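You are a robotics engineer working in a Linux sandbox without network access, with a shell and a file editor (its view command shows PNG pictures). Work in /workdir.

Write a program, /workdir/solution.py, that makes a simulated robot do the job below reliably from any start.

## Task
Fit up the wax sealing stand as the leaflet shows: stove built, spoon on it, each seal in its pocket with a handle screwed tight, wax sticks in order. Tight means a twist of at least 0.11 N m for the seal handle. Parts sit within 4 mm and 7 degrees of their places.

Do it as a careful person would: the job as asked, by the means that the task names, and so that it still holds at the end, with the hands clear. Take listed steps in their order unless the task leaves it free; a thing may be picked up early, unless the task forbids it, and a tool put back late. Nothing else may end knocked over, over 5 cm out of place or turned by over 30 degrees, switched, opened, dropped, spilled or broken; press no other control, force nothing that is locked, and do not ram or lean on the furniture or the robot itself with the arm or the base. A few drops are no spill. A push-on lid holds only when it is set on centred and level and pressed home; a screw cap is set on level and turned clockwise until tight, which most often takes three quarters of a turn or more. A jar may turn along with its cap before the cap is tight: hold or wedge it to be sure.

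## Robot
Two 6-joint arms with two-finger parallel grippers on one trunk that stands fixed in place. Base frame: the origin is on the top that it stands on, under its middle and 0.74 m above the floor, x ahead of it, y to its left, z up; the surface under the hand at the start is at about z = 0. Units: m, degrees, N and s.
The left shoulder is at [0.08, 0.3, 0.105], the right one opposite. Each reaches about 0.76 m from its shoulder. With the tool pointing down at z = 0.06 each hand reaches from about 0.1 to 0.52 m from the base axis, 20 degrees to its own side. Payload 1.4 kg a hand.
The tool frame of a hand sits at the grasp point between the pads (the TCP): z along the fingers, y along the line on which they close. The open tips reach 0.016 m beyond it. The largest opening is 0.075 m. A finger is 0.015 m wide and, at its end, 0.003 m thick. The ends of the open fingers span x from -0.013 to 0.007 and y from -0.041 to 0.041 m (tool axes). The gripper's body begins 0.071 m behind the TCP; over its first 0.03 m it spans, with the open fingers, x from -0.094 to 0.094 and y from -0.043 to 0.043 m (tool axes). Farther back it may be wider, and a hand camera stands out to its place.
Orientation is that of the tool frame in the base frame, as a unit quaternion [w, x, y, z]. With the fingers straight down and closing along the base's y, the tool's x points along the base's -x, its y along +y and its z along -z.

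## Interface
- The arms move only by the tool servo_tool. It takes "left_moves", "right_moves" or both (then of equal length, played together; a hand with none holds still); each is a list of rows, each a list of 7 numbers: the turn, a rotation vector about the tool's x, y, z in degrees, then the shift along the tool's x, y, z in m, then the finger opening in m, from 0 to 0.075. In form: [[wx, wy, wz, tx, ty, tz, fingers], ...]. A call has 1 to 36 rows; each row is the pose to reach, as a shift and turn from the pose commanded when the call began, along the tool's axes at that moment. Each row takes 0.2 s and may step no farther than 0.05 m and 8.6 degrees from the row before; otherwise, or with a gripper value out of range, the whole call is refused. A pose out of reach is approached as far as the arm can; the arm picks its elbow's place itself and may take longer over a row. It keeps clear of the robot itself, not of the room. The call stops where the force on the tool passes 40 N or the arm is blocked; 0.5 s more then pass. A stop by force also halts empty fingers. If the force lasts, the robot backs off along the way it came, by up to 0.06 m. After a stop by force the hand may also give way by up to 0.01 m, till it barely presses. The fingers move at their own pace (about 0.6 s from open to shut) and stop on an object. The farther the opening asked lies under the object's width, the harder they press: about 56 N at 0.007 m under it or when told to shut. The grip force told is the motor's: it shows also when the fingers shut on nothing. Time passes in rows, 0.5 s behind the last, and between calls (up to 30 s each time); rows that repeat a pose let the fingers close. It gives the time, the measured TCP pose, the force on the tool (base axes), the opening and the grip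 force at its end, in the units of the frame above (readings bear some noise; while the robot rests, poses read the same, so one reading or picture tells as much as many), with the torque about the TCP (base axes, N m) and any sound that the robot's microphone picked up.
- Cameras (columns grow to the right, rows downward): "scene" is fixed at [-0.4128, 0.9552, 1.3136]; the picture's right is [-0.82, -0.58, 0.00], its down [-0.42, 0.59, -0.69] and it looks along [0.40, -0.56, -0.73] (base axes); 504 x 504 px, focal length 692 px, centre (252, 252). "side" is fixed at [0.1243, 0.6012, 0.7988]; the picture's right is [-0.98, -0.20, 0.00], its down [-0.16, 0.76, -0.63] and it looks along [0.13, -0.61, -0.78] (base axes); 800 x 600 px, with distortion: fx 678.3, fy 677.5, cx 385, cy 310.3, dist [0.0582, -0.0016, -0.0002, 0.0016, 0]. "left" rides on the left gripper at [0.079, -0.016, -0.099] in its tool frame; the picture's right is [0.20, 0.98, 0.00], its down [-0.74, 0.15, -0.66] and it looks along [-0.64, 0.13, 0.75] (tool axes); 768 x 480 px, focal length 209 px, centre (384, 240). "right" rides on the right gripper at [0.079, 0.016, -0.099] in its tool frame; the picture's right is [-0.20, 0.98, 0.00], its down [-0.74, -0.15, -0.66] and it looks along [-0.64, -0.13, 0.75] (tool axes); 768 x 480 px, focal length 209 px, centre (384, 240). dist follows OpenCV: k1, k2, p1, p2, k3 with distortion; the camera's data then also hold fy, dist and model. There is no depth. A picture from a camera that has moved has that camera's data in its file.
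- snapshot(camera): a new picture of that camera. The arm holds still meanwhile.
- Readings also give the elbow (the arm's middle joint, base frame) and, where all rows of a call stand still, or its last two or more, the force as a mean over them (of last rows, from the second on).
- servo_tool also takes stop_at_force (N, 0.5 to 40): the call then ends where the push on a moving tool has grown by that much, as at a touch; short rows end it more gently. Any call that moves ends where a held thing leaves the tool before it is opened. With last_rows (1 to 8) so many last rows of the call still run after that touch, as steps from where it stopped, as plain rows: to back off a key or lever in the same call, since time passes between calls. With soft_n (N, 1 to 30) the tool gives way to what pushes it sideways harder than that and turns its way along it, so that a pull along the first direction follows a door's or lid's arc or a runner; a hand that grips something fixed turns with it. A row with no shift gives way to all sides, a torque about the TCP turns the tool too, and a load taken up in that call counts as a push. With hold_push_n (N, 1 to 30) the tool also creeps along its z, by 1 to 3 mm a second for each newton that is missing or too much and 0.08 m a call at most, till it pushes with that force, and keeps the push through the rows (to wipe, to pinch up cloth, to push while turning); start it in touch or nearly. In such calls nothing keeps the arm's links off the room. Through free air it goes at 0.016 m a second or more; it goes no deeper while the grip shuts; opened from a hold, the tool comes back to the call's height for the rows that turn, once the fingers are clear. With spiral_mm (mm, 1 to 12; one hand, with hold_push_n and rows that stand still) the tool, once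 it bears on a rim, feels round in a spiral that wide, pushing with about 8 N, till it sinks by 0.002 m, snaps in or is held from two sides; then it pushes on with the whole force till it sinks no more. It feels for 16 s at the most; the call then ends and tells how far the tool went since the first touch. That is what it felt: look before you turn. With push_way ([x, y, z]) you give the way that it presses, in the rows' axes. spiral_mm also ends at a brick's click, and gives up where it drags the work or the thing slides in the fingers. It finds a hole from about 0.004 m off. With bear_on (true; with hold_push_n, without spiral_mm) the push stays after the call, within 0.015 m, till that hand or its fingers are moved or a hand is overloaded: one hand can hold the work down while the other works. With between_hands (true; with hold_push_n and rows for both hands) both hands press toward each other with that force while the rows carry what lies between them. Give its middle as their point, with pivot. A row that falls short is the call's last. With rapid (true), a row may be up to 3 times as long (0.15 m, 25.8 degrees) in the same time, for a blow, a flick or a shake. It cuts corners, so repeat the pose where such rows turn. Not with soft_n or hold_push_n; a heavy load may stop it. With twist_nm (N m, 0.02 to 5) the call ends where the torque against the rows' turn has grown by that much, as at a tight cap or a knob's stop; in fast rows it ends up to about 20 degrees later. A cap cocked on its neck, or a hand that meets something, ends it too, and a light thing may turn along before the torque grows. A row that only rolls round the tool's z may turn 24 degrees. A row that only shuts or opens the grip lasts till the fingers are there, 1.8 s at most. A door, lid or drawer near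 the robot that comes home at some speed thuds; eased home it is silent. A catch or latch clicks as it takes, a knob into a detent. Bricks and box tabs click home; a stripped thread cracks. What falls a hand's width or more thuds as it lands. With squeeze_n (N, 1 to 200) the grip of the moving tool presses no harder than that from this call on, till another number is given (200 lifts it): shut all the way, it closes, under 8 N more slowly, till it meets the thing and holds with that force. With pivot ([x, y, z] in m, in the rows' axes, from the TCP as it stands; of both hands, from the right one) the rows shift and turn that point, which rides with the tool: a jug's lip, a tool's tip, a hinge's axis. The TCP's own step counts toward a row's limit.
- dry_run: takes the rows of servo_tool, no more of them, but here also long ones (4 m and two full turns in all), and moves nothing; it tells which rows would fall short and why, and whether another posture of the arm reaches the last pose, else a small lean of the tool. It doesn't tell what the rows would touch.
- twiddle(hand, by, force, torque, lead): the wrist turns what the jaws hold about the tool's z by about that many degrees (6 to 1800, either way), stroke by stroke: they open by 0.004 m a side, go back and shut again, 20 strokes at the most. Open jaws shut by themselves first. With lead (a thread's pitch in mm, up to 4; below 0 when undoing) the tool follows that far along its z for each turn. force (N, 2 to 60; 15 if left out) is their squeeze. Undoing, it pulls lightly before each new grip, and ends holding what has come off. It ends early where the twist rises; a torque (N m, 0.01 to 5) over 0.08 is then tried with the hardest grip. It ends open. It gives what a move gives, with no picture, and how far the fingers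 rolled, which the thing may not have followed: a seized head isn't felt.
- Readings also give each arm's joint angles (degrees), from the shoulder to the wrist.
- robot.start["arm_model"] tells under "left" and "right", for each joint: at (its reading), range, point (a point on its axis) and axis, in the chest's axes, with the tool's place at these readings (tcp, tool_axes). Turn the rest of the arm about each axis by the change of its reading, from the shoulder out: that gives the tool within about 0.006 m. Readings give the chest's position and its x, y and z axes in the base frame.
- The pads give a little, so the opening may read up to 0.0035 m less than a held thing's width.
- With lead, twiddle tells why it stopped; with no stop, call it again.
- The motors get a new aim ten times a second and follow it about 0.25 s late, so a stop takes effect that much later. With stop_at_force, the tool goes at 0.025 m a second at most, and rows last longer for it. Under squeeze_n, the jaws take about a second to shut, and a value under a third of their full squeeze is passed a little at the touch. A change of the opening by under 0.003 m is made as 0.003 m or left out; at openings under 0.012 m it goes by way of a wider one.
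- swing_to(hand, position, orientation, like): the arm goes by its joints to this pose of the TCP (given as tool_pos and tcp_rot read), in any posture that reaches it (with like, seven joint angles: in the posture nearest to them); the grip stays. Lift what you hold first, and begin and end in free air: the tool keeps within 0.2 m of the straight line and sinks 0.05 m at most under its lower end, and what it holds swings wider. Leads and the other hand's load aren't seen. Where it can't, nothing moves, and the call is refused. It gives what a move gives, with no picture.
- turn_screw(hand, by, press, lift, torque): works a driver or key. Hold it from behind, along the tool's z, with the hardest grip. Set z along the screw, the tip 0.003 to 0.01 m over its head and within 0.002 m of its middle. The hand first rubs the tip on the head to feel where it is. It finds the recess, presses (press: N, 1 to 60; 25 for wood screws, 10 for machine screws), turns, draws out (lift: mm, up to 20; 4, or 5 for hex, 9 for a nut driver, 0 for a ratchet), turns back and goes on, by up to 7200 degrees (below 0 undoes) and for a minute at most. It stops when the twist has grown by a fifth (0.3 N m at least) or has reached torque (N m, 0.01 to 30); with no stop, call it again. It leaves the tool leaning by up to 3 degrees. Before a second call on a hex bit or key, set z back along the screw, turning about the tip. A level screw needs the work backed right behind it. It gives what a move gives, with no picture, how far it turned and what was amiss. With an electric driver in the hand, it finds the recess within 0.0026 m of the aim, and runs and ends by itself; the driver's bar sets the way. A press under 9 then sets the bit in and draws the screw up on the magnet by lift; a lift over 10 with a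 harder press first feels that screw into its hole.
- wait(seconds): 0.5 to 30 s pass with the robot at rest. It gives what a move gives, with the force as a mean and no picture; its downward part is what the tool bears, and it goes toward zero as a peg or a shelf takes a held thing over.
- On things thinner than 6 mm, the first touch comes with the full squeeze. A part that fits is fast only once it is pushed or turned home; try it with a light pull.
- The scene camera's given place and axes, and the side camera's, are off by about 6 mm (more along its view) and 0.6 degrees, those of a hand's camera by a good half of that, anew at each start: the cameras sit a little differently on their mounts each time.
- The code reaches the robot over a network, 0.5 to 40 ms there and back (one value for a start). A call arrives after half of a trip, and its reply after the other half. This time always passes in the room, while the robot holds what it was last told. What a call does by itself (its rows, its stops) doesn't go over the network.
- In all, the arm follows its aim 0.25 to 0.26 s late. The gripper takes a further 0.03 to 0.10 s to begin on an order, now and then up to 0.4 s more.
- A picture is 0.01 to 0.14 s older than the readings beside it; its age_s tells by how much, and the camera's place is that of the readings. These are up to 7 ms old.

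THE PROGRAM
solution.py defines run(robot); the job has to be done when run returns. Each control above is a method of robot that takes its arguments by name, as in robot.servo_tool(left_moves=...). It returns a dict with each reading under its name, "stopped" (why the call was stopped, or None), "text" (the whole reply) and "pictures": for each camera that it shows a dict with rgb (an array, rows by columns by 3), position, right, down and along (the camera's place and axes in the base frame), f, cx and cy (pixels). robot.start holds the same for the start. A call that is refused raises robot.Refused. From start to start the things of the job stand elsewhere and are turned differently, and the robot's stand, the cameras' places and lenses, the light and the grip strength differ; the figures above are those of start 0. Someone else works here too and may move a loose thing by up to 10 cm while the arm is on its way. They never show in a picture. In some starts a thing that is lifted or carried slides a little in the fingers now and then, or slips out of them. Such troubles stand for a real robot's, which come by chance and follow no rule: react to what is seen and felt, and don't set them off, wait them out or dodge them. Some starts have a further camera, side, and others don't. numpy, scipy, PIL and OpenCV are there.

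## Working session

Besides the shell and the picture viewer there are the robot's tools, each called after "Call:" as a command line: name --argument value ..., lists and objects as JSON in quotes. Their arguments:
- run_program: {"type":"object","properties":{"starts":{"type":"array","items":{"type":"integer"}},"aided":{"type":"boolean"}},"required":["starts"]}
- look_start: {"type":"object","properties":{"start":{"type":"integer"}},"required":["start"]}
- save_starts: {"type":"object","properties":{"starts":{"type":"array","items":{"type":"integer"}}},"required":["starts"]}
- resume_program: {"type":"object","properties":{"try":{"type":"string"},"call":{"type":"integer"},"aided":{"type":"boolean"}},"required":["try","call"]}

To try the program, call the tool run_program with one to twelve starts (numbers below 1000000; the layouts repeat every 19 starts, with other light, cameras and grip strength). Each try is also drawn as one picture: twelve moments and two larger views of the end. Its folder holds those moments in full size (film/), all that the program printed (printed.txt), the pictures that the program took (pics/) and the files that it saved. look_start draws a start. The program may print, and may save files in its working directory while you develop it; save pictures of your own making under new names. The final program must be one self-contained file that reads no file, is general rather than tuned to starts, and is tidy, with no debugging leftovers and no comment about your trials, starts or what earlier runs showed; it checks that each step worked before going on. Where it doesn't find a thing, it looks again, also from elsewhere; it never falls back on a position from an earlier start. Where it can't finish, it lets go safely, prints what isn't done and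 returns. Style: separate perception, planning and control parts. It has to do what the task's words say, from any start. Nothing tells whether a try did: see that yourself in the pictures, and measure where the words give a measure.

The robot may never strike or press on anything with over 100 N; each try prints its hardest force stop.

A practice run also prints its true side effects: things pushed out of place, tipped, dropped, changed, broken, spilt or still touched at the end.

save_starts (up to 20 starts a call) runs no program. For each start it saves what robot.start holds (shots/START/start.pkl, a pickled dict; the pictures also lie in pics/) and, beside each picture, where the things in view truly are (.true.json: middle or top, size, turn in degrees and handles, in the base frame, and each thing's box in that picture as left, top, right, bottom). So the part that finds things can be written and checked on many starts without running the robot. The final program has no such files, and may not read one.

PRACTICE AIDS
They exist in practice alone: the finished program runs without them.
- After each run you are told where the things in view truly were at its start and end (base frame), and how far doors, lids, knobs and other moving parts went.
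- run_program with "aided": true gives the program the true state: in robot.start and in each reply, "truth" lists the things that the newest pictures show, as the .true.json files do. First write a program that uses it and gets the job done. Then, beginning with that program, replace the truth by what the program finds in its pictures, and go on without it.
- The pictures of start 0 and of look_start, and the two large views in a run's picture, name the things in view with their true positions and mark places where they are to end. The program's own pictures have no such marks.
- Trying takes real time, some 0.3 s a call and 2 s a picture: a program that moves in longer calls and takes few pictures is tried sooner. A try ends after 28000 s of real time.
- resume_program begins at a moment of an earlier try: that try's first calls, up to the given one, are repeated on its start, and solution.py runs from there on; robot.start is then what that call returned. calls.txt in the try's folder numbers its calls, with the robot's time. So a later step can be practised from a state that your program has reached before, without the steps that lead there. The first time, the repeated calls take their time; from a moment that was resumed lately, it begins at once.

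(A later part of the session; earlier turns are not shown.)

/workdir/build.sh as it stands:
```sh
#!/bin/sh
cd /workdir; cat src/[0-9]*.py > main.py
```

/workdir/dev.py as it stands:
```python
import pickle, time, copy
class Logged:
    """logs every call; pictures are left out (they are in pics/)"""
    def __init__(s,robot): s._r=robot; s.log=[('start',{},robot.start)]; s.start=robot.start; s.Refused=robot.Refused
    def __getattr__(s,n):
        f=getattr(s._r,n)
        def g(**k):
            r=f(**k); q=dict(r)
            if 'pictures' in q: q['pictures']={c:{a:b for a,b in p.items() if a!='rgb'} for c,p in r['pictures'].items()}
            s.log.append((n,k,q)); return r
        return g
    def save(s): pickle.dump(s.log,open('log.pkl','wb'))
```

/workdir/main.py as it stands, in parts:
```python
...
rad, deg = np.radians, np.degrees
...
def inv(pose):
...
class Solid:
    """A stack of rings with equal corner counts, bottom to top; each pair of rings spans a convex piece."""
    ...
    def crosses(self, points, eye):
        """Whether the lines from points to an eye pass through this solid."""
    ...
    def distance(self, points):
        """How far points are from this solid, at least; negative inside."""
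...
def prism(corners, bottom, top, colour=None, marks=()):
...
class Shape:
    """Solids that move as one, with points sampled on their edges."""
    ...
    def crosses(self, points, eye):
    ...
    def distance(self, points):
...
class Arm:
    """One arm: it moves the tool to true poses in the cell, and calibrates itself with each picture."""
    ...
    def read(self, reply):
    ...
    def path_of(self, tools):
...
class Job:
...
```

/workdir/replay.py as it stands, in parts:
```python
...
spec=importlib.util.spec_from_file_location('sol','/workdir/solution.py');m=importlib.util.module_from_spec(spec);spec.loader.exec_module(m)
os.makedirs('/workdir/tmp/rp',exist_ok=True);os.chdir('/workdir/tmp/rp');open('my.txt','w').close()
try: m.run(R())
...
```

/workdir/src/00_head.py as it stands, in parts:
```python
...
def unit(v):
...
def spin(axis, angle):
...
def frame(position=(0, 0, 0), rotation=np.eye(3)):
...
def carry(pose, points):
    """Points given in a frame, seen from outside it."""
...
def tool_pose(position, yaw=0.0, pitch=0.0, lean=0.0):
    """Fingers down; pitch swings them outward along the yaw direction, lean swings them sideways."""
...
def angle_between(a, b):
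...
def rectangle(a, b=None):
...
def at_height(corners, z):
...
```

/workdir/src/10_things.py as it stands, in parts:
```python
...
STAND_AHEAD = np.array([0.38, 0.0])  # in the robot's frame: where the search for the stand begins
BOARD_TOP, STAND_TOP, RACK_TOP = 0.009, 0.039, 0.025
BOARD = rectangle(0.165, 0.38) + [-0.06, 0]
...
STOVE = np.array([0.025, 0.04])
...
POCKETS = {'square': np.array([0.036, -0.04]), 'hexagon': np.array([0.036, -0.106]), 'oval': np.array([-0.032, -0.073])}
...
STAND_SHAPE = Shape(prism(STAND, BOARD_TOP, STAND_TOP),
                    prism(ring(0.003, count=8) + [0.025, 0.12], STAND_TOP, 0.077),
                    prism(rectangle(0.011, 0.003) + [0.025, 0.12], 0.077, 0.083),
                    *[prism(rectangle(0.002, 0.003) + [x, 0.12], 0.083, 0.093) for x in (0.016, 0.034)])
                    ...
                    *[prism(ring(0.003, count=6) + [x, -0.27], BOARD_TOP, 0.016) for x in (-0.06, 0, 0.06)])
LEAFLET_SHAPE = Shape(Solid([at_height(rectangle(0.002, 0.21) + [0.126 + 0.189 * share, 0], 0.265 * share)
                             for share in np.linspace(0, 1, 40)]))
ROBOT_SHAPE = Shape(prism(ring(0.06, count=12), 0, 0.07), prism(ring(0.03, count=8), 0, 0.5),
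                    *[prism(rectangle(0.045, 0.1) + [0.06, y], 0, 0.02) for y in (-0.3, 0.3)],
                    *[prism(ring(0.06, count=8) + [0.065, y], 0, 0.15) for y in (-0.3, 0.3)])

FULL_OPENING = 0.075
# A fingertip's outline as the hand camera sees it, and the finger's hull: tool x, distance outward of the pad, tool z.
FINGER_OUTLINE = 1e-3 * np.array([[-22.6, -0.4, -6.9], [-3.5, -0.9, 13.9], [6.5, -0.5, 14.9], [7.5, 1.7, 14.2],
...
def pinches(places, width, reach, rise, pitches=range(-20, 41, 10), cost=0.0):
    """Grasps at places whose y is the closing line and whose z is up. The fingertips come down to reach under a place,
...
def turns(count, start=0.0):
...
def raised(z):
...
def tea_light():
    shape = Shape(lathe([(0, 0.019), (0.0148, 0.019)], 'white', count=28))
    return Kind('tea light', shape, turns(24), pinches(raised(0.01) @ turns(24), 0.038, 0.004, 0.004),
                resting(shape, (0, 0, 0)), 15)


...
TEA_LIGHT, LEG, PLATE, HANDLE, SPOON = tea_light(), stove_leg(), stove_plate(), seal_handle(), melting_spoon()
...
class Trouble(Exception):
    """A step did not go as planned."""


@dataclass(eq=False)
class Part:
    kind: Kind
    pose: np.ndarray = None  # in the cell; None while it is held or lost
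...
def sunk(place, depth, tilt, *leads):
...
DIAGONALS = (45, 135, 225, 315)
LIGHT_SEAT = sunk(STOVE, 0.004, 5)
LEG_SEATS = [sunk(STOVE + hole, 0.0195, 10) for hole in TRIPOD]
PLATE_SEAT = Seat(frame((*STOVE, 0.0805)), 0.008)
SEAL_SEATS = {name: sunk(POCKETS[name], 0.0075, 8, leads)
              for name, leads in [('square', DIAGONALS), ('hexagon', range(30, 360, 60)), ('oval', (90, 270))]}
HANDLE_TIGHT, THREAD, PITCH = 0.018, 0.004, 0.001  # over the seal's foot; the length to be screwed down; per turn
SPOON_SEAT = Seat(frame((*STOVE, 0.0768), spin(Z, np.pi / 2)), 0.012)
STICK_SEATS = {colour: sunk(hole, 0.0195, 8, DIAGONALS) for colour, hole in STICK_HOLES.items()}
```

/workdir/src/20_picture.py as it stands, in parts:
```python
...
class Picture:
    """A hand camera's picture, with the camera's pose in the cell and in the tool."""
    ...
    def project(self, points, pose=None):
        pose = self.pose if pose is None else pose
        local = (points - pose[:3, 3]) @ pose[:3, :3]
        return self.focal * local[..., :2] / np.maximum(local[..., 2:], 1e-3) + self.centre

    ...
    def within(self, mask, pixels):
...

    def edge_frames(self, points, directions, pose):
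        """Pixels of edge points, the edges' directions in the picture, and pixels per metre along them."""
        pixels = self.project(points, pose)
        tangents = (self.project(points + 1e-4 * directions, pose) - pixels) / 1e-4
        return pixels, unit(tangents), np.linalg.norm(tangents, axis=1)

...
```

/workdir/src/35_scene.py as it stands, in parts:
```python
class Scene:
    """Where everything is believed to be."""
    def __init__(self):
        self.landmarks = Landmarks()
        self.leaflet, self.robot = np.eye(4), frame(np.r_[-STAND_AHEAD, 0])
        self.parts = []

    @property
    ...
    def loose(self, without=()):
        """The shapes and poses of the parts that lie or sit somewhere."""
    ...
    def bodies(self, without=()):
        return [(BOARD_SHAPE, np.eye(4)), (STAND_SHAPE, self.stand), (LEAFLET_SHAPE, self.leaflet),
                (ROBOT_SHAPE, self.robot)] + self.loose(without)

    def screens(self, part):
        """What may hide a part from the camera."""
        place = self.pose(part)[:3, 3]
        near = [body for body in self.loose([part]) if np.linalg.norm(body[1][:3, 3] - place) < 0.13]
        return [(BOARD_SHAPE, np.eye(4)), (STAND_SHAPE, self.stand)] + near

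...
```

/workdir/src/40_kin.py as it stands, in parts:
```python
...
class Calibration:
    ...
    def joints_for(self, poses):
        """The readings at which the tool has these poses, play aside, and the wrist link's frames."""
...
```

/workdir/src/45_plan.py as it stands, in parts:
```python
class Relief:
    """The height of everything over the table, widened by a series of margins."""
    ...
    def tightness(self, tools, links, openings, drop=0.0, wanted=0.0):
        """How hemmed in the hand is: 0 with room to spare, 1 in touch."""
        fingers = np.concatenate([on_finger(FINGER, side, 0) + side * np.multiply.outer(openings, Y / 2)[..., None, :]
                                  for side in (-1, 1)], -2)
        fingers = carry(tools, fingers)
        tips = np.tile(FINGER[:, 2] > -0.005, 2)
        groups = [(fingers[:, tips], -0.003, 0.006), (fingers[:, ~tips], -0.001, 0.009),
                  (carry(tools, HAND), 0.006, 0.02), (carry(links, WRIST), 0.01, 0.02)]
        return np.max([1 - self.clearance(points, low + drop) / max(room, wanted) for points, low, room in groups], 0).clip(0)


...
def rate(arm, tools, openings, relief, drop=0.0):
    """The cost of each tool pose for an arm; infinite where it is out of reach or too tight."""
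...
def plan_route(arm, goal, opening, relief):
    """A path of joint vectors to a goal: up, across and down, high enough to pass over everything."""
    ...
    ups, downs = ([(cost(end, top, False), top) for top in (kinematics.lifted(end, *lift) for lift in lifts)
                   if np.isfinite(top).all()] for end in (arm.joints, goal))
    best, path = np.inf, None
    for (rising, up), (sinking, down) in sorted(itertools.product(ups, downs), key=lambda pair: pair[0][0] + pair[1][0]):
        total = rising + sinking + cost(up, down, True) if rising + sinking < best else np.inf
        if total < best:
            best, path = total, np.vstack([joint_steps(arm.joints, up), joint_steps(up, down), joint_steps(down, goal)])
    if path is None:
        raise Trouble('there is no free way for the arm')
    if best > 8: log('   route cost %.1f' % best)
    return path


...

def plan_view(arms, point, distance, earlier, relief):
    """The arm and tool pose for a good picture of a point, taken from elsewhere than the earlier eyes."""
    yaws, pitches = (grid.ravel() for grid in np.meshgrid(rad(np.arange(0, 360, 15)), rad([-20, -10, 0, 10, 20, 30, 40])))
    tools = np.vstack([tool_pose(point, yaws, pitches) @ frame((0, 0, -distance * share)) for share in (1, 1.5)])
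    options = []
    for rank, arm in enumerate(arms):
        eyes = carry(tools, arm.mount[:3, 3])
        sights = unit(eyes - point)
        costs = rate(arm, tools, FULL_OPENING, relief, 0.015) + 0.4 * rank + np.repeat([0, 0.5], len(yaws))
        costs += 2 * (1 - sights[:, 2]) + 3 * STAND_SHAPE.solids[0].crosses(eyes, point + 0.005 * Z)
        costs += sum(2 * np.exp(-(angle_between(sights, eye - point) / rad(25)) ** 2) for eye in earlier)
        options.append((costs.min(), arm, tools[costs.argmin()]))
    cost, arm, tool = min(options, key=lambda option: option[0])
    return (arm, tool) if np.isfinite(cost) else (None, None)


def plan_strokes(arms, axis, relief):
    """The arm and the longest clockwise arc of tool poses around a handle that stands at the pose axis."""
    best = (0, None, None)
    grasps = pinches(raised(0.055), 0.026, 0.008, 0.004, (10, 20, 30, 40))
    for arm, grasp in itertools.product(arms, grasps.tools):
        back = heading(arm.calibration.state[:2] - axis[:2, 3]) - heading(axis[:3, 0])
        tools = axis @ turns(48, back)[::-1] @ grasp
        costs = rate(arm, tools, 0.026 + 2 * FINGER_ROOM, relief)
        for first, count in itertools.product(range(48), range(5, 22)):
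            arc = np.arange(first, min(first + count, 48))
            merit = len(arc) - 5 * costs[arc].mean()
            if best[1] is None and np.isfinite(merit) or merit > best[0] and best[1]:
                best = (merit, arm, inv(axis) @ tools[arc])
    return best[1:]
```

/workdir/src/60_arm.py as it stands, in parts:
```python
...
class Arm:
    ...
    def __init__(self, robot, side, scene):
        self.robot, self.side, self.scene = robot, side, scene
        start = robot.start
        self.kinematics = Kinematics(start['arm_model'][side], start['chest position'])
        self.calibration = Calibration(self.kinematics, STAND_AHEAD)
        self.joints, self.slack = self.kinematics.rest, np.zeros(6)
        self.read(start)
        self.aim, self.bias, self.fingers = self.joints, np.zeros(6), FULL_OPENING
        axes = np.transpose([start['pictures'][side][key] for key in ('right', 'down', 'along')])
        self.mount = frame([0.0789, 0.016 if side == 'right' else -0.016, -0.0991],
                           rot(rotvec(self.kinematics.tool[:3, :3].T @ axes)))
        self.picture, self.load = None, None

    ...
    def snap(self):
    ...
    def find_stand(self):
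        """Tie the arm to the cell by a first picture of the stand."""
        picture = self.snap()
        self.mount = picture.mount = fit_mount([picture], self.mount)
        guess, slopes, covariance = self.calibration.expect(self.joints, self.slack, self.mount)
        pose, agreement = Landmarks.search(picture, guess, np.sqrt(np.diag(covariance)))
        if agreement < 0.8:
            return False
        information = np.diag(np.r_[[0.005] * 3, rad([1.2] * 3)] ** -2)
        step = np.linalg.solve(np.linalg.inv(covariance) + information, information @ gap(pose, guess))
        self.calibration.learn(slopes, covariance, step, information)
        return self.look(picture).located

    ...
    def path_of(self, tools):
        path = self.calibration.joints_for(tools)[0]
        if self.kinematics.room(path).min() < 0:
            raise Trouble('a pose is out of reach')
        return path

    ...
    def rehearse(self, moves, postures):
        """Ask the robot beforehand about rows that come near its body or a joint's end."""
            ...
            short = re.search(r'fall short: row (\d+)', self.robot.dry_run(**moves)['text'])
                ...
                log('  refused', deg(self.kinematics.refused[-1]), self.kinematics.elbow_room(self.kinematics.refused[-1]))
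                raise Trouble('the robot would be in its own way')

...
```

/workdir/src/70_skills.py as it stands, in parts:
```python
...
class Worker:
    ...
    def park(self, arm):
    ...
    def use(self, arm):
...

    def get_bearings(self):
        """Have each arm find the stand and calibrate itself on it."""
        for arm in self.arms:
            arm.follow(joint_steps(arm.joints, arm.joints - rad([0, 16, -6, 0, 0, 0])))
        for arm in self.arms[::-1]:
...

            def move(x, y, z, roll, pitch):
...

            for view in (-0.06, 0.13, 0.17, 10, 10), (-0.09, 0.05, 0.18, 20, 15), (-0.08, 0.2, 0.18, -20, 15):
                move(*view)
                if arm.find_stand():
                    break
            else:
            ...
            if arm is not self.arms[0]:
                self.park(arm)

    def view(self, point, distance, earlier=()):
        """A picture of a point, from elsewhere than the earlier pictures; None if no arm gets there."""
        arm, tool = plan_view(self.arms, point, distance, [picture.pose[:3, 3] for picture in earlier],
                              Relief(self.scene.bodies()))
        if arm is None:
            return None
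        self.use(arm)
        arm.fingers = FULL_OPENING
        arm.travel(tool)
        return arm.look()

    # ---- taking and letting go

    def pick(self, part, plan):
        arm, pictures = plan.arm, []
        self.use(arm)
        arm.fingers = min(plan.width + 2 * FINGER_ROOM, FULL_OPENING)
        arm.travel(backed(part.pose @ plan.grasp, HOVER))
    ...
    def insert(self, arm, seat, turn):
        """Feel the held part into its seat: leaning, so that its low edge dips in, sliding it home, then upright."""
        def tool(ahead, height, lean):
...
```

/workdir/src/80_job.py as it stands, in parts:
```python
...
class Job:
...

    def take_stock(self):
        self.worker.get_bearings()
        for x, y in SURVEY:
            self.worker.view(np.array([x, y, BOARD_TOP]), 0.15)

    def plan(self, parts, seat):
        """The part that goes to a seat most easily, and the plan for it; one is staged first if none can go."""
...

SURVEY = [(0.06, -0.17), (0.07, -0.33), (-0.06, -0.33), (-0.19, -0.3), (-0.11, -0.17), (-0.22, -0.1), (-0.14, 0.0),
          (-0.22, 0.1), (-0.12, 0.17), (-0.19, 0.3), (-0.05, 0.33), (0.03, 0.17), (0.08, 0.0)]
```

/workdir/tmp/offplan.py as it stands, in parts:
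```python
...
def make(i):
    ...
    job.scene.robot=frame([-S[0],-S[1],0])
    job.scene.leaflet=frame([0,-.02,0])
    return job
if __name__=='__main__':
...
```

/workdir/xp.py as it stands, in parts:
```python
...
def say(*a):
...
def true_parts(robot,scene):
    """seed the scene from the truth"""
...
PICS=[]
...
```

```bash
cd /workdir; for d in runs/01[6-9]* runs/02*; do echo $d; cat $d/my.txt | tr '\n' ';'; echo; done; sed -n '11,40p' tmp/top.txt
```

```text
runs/016_start0
begin 1798319496.132159 21:11:36;;4.2 5.0 4.5 3.0 0.7;9.1 9.8 3.9 1.8 0.8;14.0 14.8 3.9 1.9 0.8;end 1798319517.4515 21:11:57;;
runs/016_start1
begin 1798319496.2660701 21:11:36;;4.2 5.0 4.1 2.2 0.9;9.1 9.9 4.4 1.8 0.8;14.1 14.9 3.8 1.9 0.8;end 1798319516.898121 21:11:56;;
runs/016_start2
begin 1798319530.2346687 21:12:10;;4.2 4.9 3.7 2.4 0.7;9.1 9.8 3.7 1.9 0.8;13.9 14.7 3.6 1.7 0.8;end 1798319549.5286891 21:12:29;;
runs/016_start3
begin 1798319527.667075 21:12:07;;4.2 4.9 3.9 2.6 0.7;9.0 9.8 3.7 1.7 0.7;13.9 14.6 3.7 1.7 0.7;end 1798319547.1647089 21:12:27;;
runs/016_start4
begin 1798319497.3870666 21:11:37;;4.2 5.0 4.2 2.4 0.8;9.2 10.0 4.5 1.9 0.8;14.1 14.9 4.0 1.8 0.8;end 1798319518.6490014 21:11:58;;
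runs/016_start5
begin 1798319497.5895212 21:11:37;;4.2 4.9 4.2 3.0 0.7;9.1 9.8 4.2 1.9 0.7;13.9 14.7 4.1 1.8 0.8;end 1798319519.0360808 21:11:59;;
runs/02*

21:11:08
%Cpu(s):  0.0 us,  0.0 sy,  0.0 ni,100.0 id,  0.0 wa,  0.0 hi,  0.0 si,  0.0 st 
    1 root      10 -10   65472  13252   9988 S   0.0   0.3   0:27.00 process_a+
    2 root      20   0       0      0      0 S   0.0   0.0   0:00.00 kthreadd
    3 root      20   0       0      0      0 S   0.0   0.0   0:00.00 pool_work+
21:11:12
%Cpu(s):  0.0 us,  2.4 sy,  0.0 ni, 97.6 id,  0.0 wa,  0.0 hi,  0.0 si,  0.0 st 
    1 root      10 -10   65472  13252   9988 S   0.0   0.3   0:27.01 process_a+
    2 root      20   0       0      0      0 S   0.0   0.0   0:00.00 kthreadd
    3 root      20   0       0      0      0 S   0.0   0.0   0:00.00 pool_work+
21:11:16
%Cpu(s):  0.0 us,  0.0 sy,  0.0 ni,100.0 id,  0.0 wa,  0.0 hi,  0.0 si,  0.0 st 
    1 root      10 -10   65472  13252   9988 S   0.0   0.3   0:27.02 process_a+
    2 root      20   0       0      0      0 S   0.0   0.0   0:00.00 kthreadd
    3 root      20   0       0      0      0 S   0.0   0.0   0:00.00 pool_work+
21:11:20
%Cpu(s):  0.0 us,  0.0 sy,  0.0 ni,100.0 id,  0.0 wa,  0.0 hi,  0.0 si,  0.0 st 
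    1 root      10 -10   65472  13252   9988 S   0.0   0.3   0:27.03 process_a+
    2 root      20   0       0      0      0 S   0.0   0.0   0:00.00 kthreadd
    3 root      20   0       0      0      0 S   0.0   0.0   0:00.00 pool_work+
21:11:25
%Cpu(s):  0.0 us,  0.0 sy,  0.0 ni,100.0 id,  0.0 wa,  0.0 hi,  0.0 si,  0.0 st 
    1 root      10 -10   65472  13252   9988 S   0.0   0.3   0:27.03 process_a+
    2 root      20   0       0      0      0 S   0.0   0.0   0:00.00 kthreadd
    3 root      20   0       0      0      0 S   0.0   0.0   0:00.00 pool_work+
21:11:29
%Cpu(s):  0.0 us,  0.0 sy,  0.0 ni,100.0 id,  0.0 wa,  0.0 hi,  0.0 si,  0.0 st 
  439 root      20   0   23156  17508   5548 S   5.0   0.4   0:34.39 python3.13
    1 root      10 -10   65472  13252   9988 S   0.0   0.3   0:27.04 process_a+
    2 root      20   0       0      0      0 S   0.0   0.0   0:00.00 kthreaddcat: 'runs/02*/my.txt': No such file or directory
```

```bash
cd /workdir
python -c "
import pickle,numpy as np,collections
L=pickle.load(open('runs/015_start0/log.pkl','rb'))
t=0;C=collections.defaultdict(list);gaps=0
for n,k,r in L[1:]:
    if n=='servo_tool':
        m=k.get('left_moves') or k.get('right_moves');dt=r['time_s']-t;t=r['time_s']
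        key='grip' if len(m)==1 else '<=8' if len(m)<=8 else '<=16' if len(m)<=16 else '<=27' if len(m)<=27 else 'long'
        C[key].append((dt,len(m)*.2+.5))
    else: C[n].append((0,0))
for k,v in C.items(): print(k,len(v),np.sum(v,0).round())
"; python - <<'E'
import numpy as np
M=np.loadtxt('/workdir/runs/015_start0/moves.txt');print(M.shape)
q,dq,lead,slack,err,bias=[M[:,1+6*i:7+6*i] for i in range(6)]
np.set_printoptions(suppress=True,precision=2,linewidth=200)
big=np.abs(dq).max(1)>.2
for name,s in(('big',big),('small',~big)):
  print(name,s.sum(),'err rms',np.degrees(np.sqrt((err[s]**2).mean(0))),'err*slack',np.degrees((err*slack)[s].mean(0)),'mean',np.degrees(err[s].mean(0)))
for a in (0,1): print('bias',np.degrees(bias[M[:,0]==a].mean(0)),np.degrees(bias[M[:,0]==a].std(0)))
E
```

```text
<=16 39 [126. 115.]
snapshot 267 [0 0]
<=27 47 [249. 228.]
long 83 [640. 621.]
dry_run 52 [0 0]
<=8 152 [257. 244.]
grip 97 [114.  68.]
(218, 37)
big 112 err rms [0.16 0.21 0.29 0.31 0.18 0.37] err*slack [ 0.04 -0.04 -0.01  0.05 -0.04  0.17] mean [ 0.   -0.02  0.03 -0.04  0.01  0.  ]
small 106 err rms [0.13 0.19 0.27 0.39 0.23 0.17] err*slack [-0.02 -0.08  0.    0.08 -0.01 -0.03] mean [ 0.    0.03 -0.04  0.04 -0.01  0.02]
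bias [ 0.05 -0.2  -0.06 -0.13  0.07  0.09] [0.11 0.14 0.18 0.29 0.14 0.2 ]
bias [-0.04 -0.02 -0.32  0.03 -0.02  0.  ] [0.09 0.11 0.16 0.16 0.11 0.13]
```

```bash
cd /workdir; cat > tmp/sub.py <<'E'
def sub(f,a,b,n=1):
    f='/workdir/src/'+f if not f.startswith('/') else f
    s=open(f).read();assert s.count(a)>=1,(f,a);open(f,'w').write(s.replace(a,b,n))
def between(f,a,b,new):
    f='/workdir/src/'+f;s=open(f).read();i=s.index(a);j=s.index(b,i) if b else len(s);open(f,'w').write(s[:i]+new+s[j:])
E
python - <<'E'
import sys;sys.path.insert(0,'/workdir/tmp')
from sub import *
between('10_things.py','LEAFLET_SHAPE =','ROBOT_SHAPE','''LEAFLET_FOOT, LEAFLET_TOP, LEAFLET_WIDTH, LEAFLET_PLAY = np.array([0.124, 0, 0]), np.array([0.317, 0, 0.265]), 0.42, 0.07
''')
sub('10_things.py','''
FULL_OPENING = 0.075''','''

def leaflet_shape(width):
    rows = np.linspace(LEAFLET_FOOT, LEAFLET_TOP, 40)
    return Shape(Solid([at_height(rectangle(0.002, width / 2), 0) + row for row in rows]))


FULL_OPENING = 0.075''')
sub('35_scene.py','''        self.leaflet, self.robot = np.eye(4), frame(np.r_[-STAND_AHEAD, 0])
''','''        self.leaflet = leaflet_shape(LEAFLET_WIDTH + 2 * LEAFLET_PLAY), np.eye(4)
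        self.robot = frame(np.r_[-STAND_AHEAD, 0])
''')
sub('35_scene.py','''(STAND_SHAPE, self.stand), (LEAFLET_SHAPE, self.leaflet),
                (ROBOT_SHAPE, self.robot)] + self.loose(without)''','''(STAND_SHAPE, self.stand), (ROBOT_SHAPE, self.robot),
                self.leaflet] + self.loose(without)''')
sub('20_picture.py','''    def edge_frames(''','''    def shows(self, points):
        """Which points are seen from near by and from well above."""
        rays = points - self.pose[:3, 3]
        distances = np.linalg.norm(rays, axis=1)
        return (self.within(cv2.erode(self.free, np.ones((25, 25)), borderValue=0), self.project(points))
                & (rays @ self.pose[:3, 2] > 0.03) & (distances < 0.31) & (-rays[:, 2] > 0.68 * distances)
                & ~STAND_SHAPE.solids[0].crosses(points, self.pose[:3, 3]))

    def edge_frames(''')
sub('70_skills.py','''    def get_bearings(self):
        """Have each arm find the stand and calibrate itself on it."""
''','''    def get_bearings(self):
        """Have each arm find the stand and calibrate itself on it; returns the pictures taken."""
        pictures = []
''')
sub('70_skills.py','''                move(*view)
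                arm.look()
''','''                move(*view)
                pictures.append(arm.look())
''')
sub('70_skills.py','''                self.park(arm)

    def view(''','''                self.park(arm)
        return pictures

    def survey(self, points, pictures=()):
        """These pictures and as many more as it takes to see each point from two places."""
        pictures, tried = [picture for picture in pictures if picture.located], np.zeros(len(points))
        near = np.linalg.norm(points[:, None] - points, axis=2) < 0.1
        while True:
            seen = np.array([picture.shows(points) for picture in pictures]).reshape(-1, len(points))
            wanting = np.clip(2 - seen.sum(0) - tried, 0, None)
            if (near @ wanting).max() < 4 and wanting.max() < 2:
                return pictures
            own_side = (points[:, 1] - self.scene.robot[1, 3]) * self.arms[0].kinematics.base[1] > 0
            k = np.argmax((near @ wanting) * (wanting > 0) * np.where(own_side, 4, 1))
            tried[k] += 1
            picture = self.view(points[k], 0.12, itertools.compress(pictures, seen[:, k]))
            pictures += [picture] if picture and picture.located else []

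    def view(''')
sub('45_plan.py','''[(fingers[:, tips], -0.003, 0.006), (fingers[:, ~tips], -0.001, 0.009),''','''[(fingers[:, tips], -0.0005, 0.006), (fingers[:, ~tips], 0.0, 0.009),''')
sub('10_things.py','''pinches(raised(0.01) @ turns(24), 0.038''','''pinches(raised(0.0115) @ turns(24), 0.038''')
sub('10_things.py','sunk(STOVE, 0.004, 5)','sunk(STOVE, 0.006, 5)')
sub('10_things.py','sunk(hole, 0.0195, 8, DIAGONALS)','sunk(hole, 0.02, 8, DIAGONALS)')
sub('10_things.py','sunk(POCKETS[name], 0.0075,','sunk(POCKETS[name], 0.0078,')
sub('10_things.py','frame((*STOVE, 0.0768)','frame((*STOVE, 0.0775)')
sub('10_things.py','frame((*STOVE, 0.0805))','frame((*STOVE, 0.0808))')
between('80_job.py','    def take_stock','    def plan(','''    def take_stock(self):
        pictures = self.worker.survey(self.scene.ground(0.05), self.worker.get_bearings())

''')
between('80_job.py','\n\nSURVEY =',None,'')
sub('35_scene.py','''    def screens(''','''    def ground(self, margin):
        """Points on the open ground, up to a margin around the board."""
        xs, ys = (np.arange(low - margin, high + margin + 1e-3, 0.04) for low, high in zip(BOARD[2], BOARD[0]))
        points = at_height(np.array(list(itertools.product(xs, ys))), BOARD_TOP + 0.005)
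        covered = (points[:, 0] > LEAFLET_FOOT[0] - 0.02) & (np.abs(points[:, 1]) < LEAFLET_WIDTH / 2)
        for shape, pose in (STAND_SHAPE, self.stand), (ROBOT_SHAPE, self.robot):
            covered |= shape.distance(carry(inv(pose), points)) < 0.01
        return points[~covered]

    def screens(''')
E
./build.sh; sed -i 's/job.scene.leaflet=frame(\[0,-.02,0\])/job.scene.leaflet=leaflet_shape(.42),frame([0,-.02,0])/' tmp/offplan.py
cat > tmp/offsurvey.py <<'E'
import sys;sys.path.insert(0,'/workdir/tmp')
from offplan import *
for i in map(int,sys.argv[1:]):
    job=make(i);sc=job.scene;w=job.worker;sc.leaflet=Scene().leaflet;sc.parts=[];N=[]
    def travel(a,tool):
        t=time.time();p=plan_route(a,a.path_of(tool),a.fingers,Relief(sc.bodies()));a.joints=p[-1];N.append('%s%d(%.1fs)'%(a.side[0],len(p),time.time()-t))
    def look(a):
        p=Picture(a.robot.start['pictures'][a.side],a.mount,.075);p.pose=a.tool@a.mount;p.located=True;return p
    def follow(a,p): a.joints=p[-1]
    main.Arm.travel=travel;main.Arm.look=look;main.Arm.follow=follow;main.Arm.find_stand=lambda s:True
    t=time.time();P=w.survey(sc.ground(.05),w.get_bearings());g=sc.ground(.05)
    print(i,N,np.bincount(np.sum([p.shows(g) for p in P],0)),time.time()-t)
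E
OMP_NUM_THREADS=1 python tmp/offsurvey.py 0 1 12
```

```text
0 ['r16(0.3s)', 'r13(0.3s)', 'r20(0.4s)', 'r15(0.3s)', 'l7(0.1s)', 'l14(0.3s)', 'l32(0.5s)', 'l14(0.3s)', 'l26(0.4s)', 'l23(0.4s)', 'l29(0.5s)', 'l13(0.3s)', 'r26(0.4s)', 'r32(0.5s)', 'r22(0.4s)', 'r24(0.4s)', 'l27(0.4s)', 'l41(0.7s)', 'l27(0.5s)', 'l13(0.3s)', 'r13(0.2s)', 'r17(0.3s)', 'r25(0.4s)'] [ 0 11 48 60 37 18  9] 11.318681955337524
1 ['r13(0.3s)', 'r13(0.3s)', 'r21(0.4s)', 'r18(0.4s)', 'r17(0.4s)', 'r31(0.5s)', 'r15(0.4s)', 'l7(0.2s)', 'l14(0.3s)', 'l22(0.5s)', 'l10(0.3s)', 'l4(0.1s)', 'l15(0.4s)', 'l16(0.4s)', 'l16(0.4s)', 'l27(0.6s)', 'l26(0.5s)', 'l3(0.1s)', 'l4(0.1s)', 'l9(0.3s)', 'l9(0.3s)', 'l4(0.1s)', 'l15(0.3s)', 'l15(0.4s)', 'l17(0.4s)', 'l29(0.5s)', 'l17(0.4s)', 'r8(0.2s)', 'r17(0.4s)', 'r22(0.4s)'] [ 3 19 55 52 34 17  6  6  1  1  4  0  1] 13.032215356826782
12 ['r21(0.4s)', 'r18(0.4s)', 'r13(0.3s)', 'r15(0.4s)', 'r23(0.4s)', 'r45(0.8s)', 'r23(0.4s)', 'l14(0.3s)', 'l23(0.5s)', 'l29(0.6s)', 'l15(0.3s)', 'l5(0.1s)', 'l13(0.4s)', 'l3(0.1s)', 'l12(0.3s)', 'l23(0.4s)', 'l22(0.4s)', 'l23(0.4s)', 'r16(0.3s)', 'r31(0.5s)', 'l25(0.4s)', 'l21(0.3s)', 'l19(0.3s)', 'r13(0.2s)', 'r20(0.4s)'] [ 1  9 58 53 41 21  4  2] 12.600393772125244
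```

```bash
cd /workdir; python - <<'E'
import sys;sys.path.insert(0,'/workdir/tmp')
from sub import *
between('20_picture.py','    def shows(','    def edge_frames(','''    def shows(self, points, distance, poses=None):
        """Which points the camera sees from well above and within a distance, here or at each of other poses."""
        poses = self.pose if poses is None else poses
        eyes = np.broadcast_to(poses[..., None, :3, 3], poses.shape[:-2] + points.shape)
        rays, pixels = points - eyes, self.project(points, poses)
        shown = (np.linalg.norm(rays, axis=-1) < distance) & (unit(rays)[..., 2] < -0.68)
        shown[shown] = self.within(cv2.erode(self.free, np.ones((31, 31)), borderValue=0), pixels[shown])
        if shown.any():
            shown[shown] = ~STAND_SHAPE.solids[0].crosses((eyes + rays)[shown], eyes[shown])
        return shown

''')
sub('20_picture.py','local = (points - pose[:3, 3]) @ pose[:3, :3]\n        return','local = (points - pose[..., None, :3, 3]) @ pose[..., :3, :3]\n        return')
between('45_plan.py','def plan_view(','def plan_strokes','''class Lookouts:
    """The tool poses from which the arms can take pictures, and which of some points each would show."""

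    def __init__(self, arms, points, distance, relief):
        grid = itertools.product(rad(np.arange(-90, 91, 15)), np.arange(0.12, 0.45, 0.06), (0.06, 0.1, 0.15),
                                 rad(np.arange(-100, 101, 25)), rad([-15, 0, 15, 30]))
        azimuths, radii, heights, rolls, pitches = np.transpose(list(grid))
        self.points, self.distance, columns = points, distance, []
        for arm in arms:
            places = np.c_[arm.calibration.state[:2] + radii[:, None] * spin(Z, azimuths)[:, :2, 0], heights]
            tools = tool_pose(places, azimuths, pitches) @ frame(rotation=spin(Z, rolls))
            tools = tools[(np.linalg.norm(tools[:, None, :2, 3] - points[:, :2], axis=2) < 0.15).any(1)]
            costs = rate(arm, tools, FULL_OPENING, relief, 0.025)
            tools, costs = tools[np.isfinite(costs)], costs[np.isfinite(costs)]
            columns.append((np.full(len(tools), arm), tools, costs, arm.calibration.joints_for(tools)[0],
                            carry(tools, arm.mount[:3, 3]), arm.blank.shows(points, distance, tools @ arm.mount)))
        self.arms, self.tools, self.costs, self.joints, self.eyes, self.fresh = (np.concatenate(c) for c in zip(*columns))
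        self.counts = np.zeros(len(points))

    def note(self, picture):
        """Count what a picture shows; from about the same side it need not be seen again."""
        shown = np.flatnonzero(picture.shows(self.points, self.distance))
        self.counts[shown] += 1
        apart = angle_between(self.eyes[:, None] - self.points[shown], picture.pose[:3, 3] - self.points[shown])
        self.fresh[:, shown] &= apart > rad(17)

    def next(self, arm, times, least):
        """The arm and pose that show the most of what is not yet seen so many times, for the least effort."""
        gains = self.fresh @ np.clip(times - self.counts, 0, None)
        effort = 1 + self.costs + np.where(self.arms == arm, np.abs(self.joints - arm.joints).max(1), 6)
        if gains.max(initial=0) < least:
            return None
        best = np.argmax(np.where(gains >= least, gains / effort, 0))
        self.fresh[best] = False
        return self.arms[best], self.tools[best]


''')
between('70_skills.py','    def survey(','    # ---- taking and','''    def survey(self, points, distance, times, pictures=(), least=1):
        """Add to pictures till each point is seen so many times, from different sides and within a distance."""
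        relief = Relief(self.scene.bodies())
        lookouts = Lookouts(self.arms, points, distance, relief)
        pictures = [picture for picture in pictures if picture.located]
        for picture in pictures:
            lookouts.note(picture)
        while lookout := lookouts.next(self.arms[0], times, least):
            arm, tool = lookout
            try:
                self.use(arm)
                arm.fingers = FULL_OPENING
                arm.travel(tool)
            except Refusal:
                continue
            if arm.look().located:
                pictures.append(arm.picture)
                lookouts.note(arm.picture)
        return pictures

''')
sub('10_things.py','''    """A step did not go as planned."""
''','''    """A step did not go as planned."""


class Refusal(Trouble):
    """A move was not begun."""
''')
sub('60_arm.py',"raise Trouble('the robot would be","raise Refusal('the robot would be")
sub('60_arm.py',"raise Trouble('a pose is out","raise Refusal('a pose is out")
sub('45_plan.py',"raise Trouble('there is no free","raise Refusal('there is no free")
sub('60_arm.py','''        picture = self.snap()
        self.mount =''','''        picture = self.blank = self.snap()
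        self.mount =''')
sub('60_arm.py','self.picture, self.load = None, None','self.picture, self.blank, self.load = None, None, None')
sub('80_job.py','self.worker.survey(self.scene.ground(0.05), self.worker.get_bearings())','self.worker.survey(self.scene.ground(0.05), 0.31, 1, self.worker.get_bearings(), 3)')
sub('/workdir/tmp/offsurvey.py','w.survey(sc.ground(.05),w.get_bearings())','w.survey(sc.ground(.05),.31,1,w.get_bearings(),3)')
sub('/workdir/tmp/offsurvey.py','p.shows(g)','p.shows(g,.31)')
sub('/workdir/tmp/offsurvey.py','p.located=True;','p.located=True;a.picture=a.blank=p;')
sub('/workdir/tmp/offsurvey.py','sc.parts=[];','PP=np.array([carry(p.pose,p.kind.middle) for p in sc.parts if p.kind is not LEG and "stick" not in p.kind.name]);sc.parts=[];')
open('/workdir/tmp/offsurvey.py','a').write("    N.clear();P=w.survey(PP,.22,2,P);print('  ',N,np.sum([p.shows(PP,.22) for p in P],0),time.time()-t)\n")
E
./build.sh;OMP_NUM_THREADS=1 python tmp/offsurvey.py 0 1 12 5
```

```text
0 ['r7(0.2s)', 'r12(0.4s)', 'r20(0.3s)', 'l15(0.3s)', 'l6(0.2s)', 'l9(0.3s)', 'r9(0.2s)'] [  0 101  55  20   6   1] 3.909433364868164
   ['r14(0.4s)', 'r7(0.2s)', 'r15(0.3s)', 'r11(0.3s)', 'r16(0.4s)', 'r18(0.5s)', 'l15(0.3s)', 'l8(0.1s)'] [2 2 2 2 3 3 2 2 2] 7.348111629486084
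1 ['r11(0.2s)', 'r12(0.3s)', 'r20(0.3s)', 'l9(0.2s)', 'l12(0.3s)', 'l15(0.3s)', 'l14(0.2s)', 'l14(0.2s)', 'r15(0.3s)'] [ 3 75 89 21  8  3] 4.465133428573608
   ['r9(0.2s)', 'r7(0.2s)', 'r18(0.3s)', 'r18(0.3s)', 'l15(0.3s)', 'l7(0.2s)'] [2 2 2 3 3 2 2 2 2] 6.5784571170806885
12 ['r16(0.3s)', 'r28(0.6s)', 'r23(0.4s)', 'r7(0.1s)', 'l9(0.2s)', 'l6(0.2s)', 'l13(0.3s)', 'r12(0.2s)', 'r7(0.2s)'] [ 1 78 69 30 10  1] 4.762531042098999
   ['r12(0.3s)', 'r8(0.2s)', 'r24(0.2s)', 'r9(0.1s)', 'r22(0.4s)'] [2 2 2 2 2 2 2 2 2] 6.524266719818115
5 ['r11(0.3s)', 'r12(0.3s)', 'r24(0.6s)', 'l12(0.3s)', 'l11(0.3s)', 'l13(0.2s)', 'l20(0.4s)', 'r14(0.3s)', 'r16(0.4s)'] [ 4 88 80 25  2] 5.323317050933838
   ['r16(0.4s)', 'r22(0.4s)', 'r30(0.4s)', 'r9(0.2s)', 'r18(0.4s)', 'r12(0.3s)', 'r27(0.5s)'] [2 2 2 3 3 2 2 2 2] 8.36655330657959
```

```bash
cd /workdir; python - <<'E'
import sys;sys.path.insert(0,'/workdir/tmp')
from sub import *
sub('10_things.py','''ROBOT_SHAPE =''','''UNSEEN_SHAPE = Shape(prism(rectangle(0.4, 0.55), 0, 0.036), prism(rectangle(0.058, 0.045) + [0.015, 0.233], 0, 0.1))
ROBOT_SHAPE =''')
sub('35_scene.py','''        self.parts = []
''','''        self.parts, self.unseen = [], [(UNSEEN_SHAPE, np.eye(4))]
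''')
sub('35_scene.py','self.leaflet] + self.loose(without)','self.leaflet] + self.unseen + self.loose(without)')
sub('/workdir/tmp/offplan.py','    return job','    job.scene.unseen=[]\n    return job')
sub('/workdir/dev.py',"r=f(**k); q=dict(r)","r=f(**k); q=dict(r); q['wall']=time.time()")
E
./build.sh; cat > solution.py <<'E'
import sys; sys.path.insert(0,'/workdir')
from xp import *
@wrapped
def run(robot):
    job=Job(robot);sc,w=job.scene,job.worker
    P=w.survey(sc.ground(.05),.31,1,w.get_bearings(),3);say('survey',len(PICS))
    true_parts(robot,sc);sc.unseen=[]
    PP=np.array([carry(p.pose,p.kind.middle) for p in sc.parts if p.kind is not LEG and "stick" not in p.kind.name])
    P=w.survey(PP,.22,2,P);say('close',len(PICS),len(PP),np.sum([p.shows(PP,.22) for p in P],0),[p['located'] for p in PICS].count(False))
E
```

```text
(no output)
```

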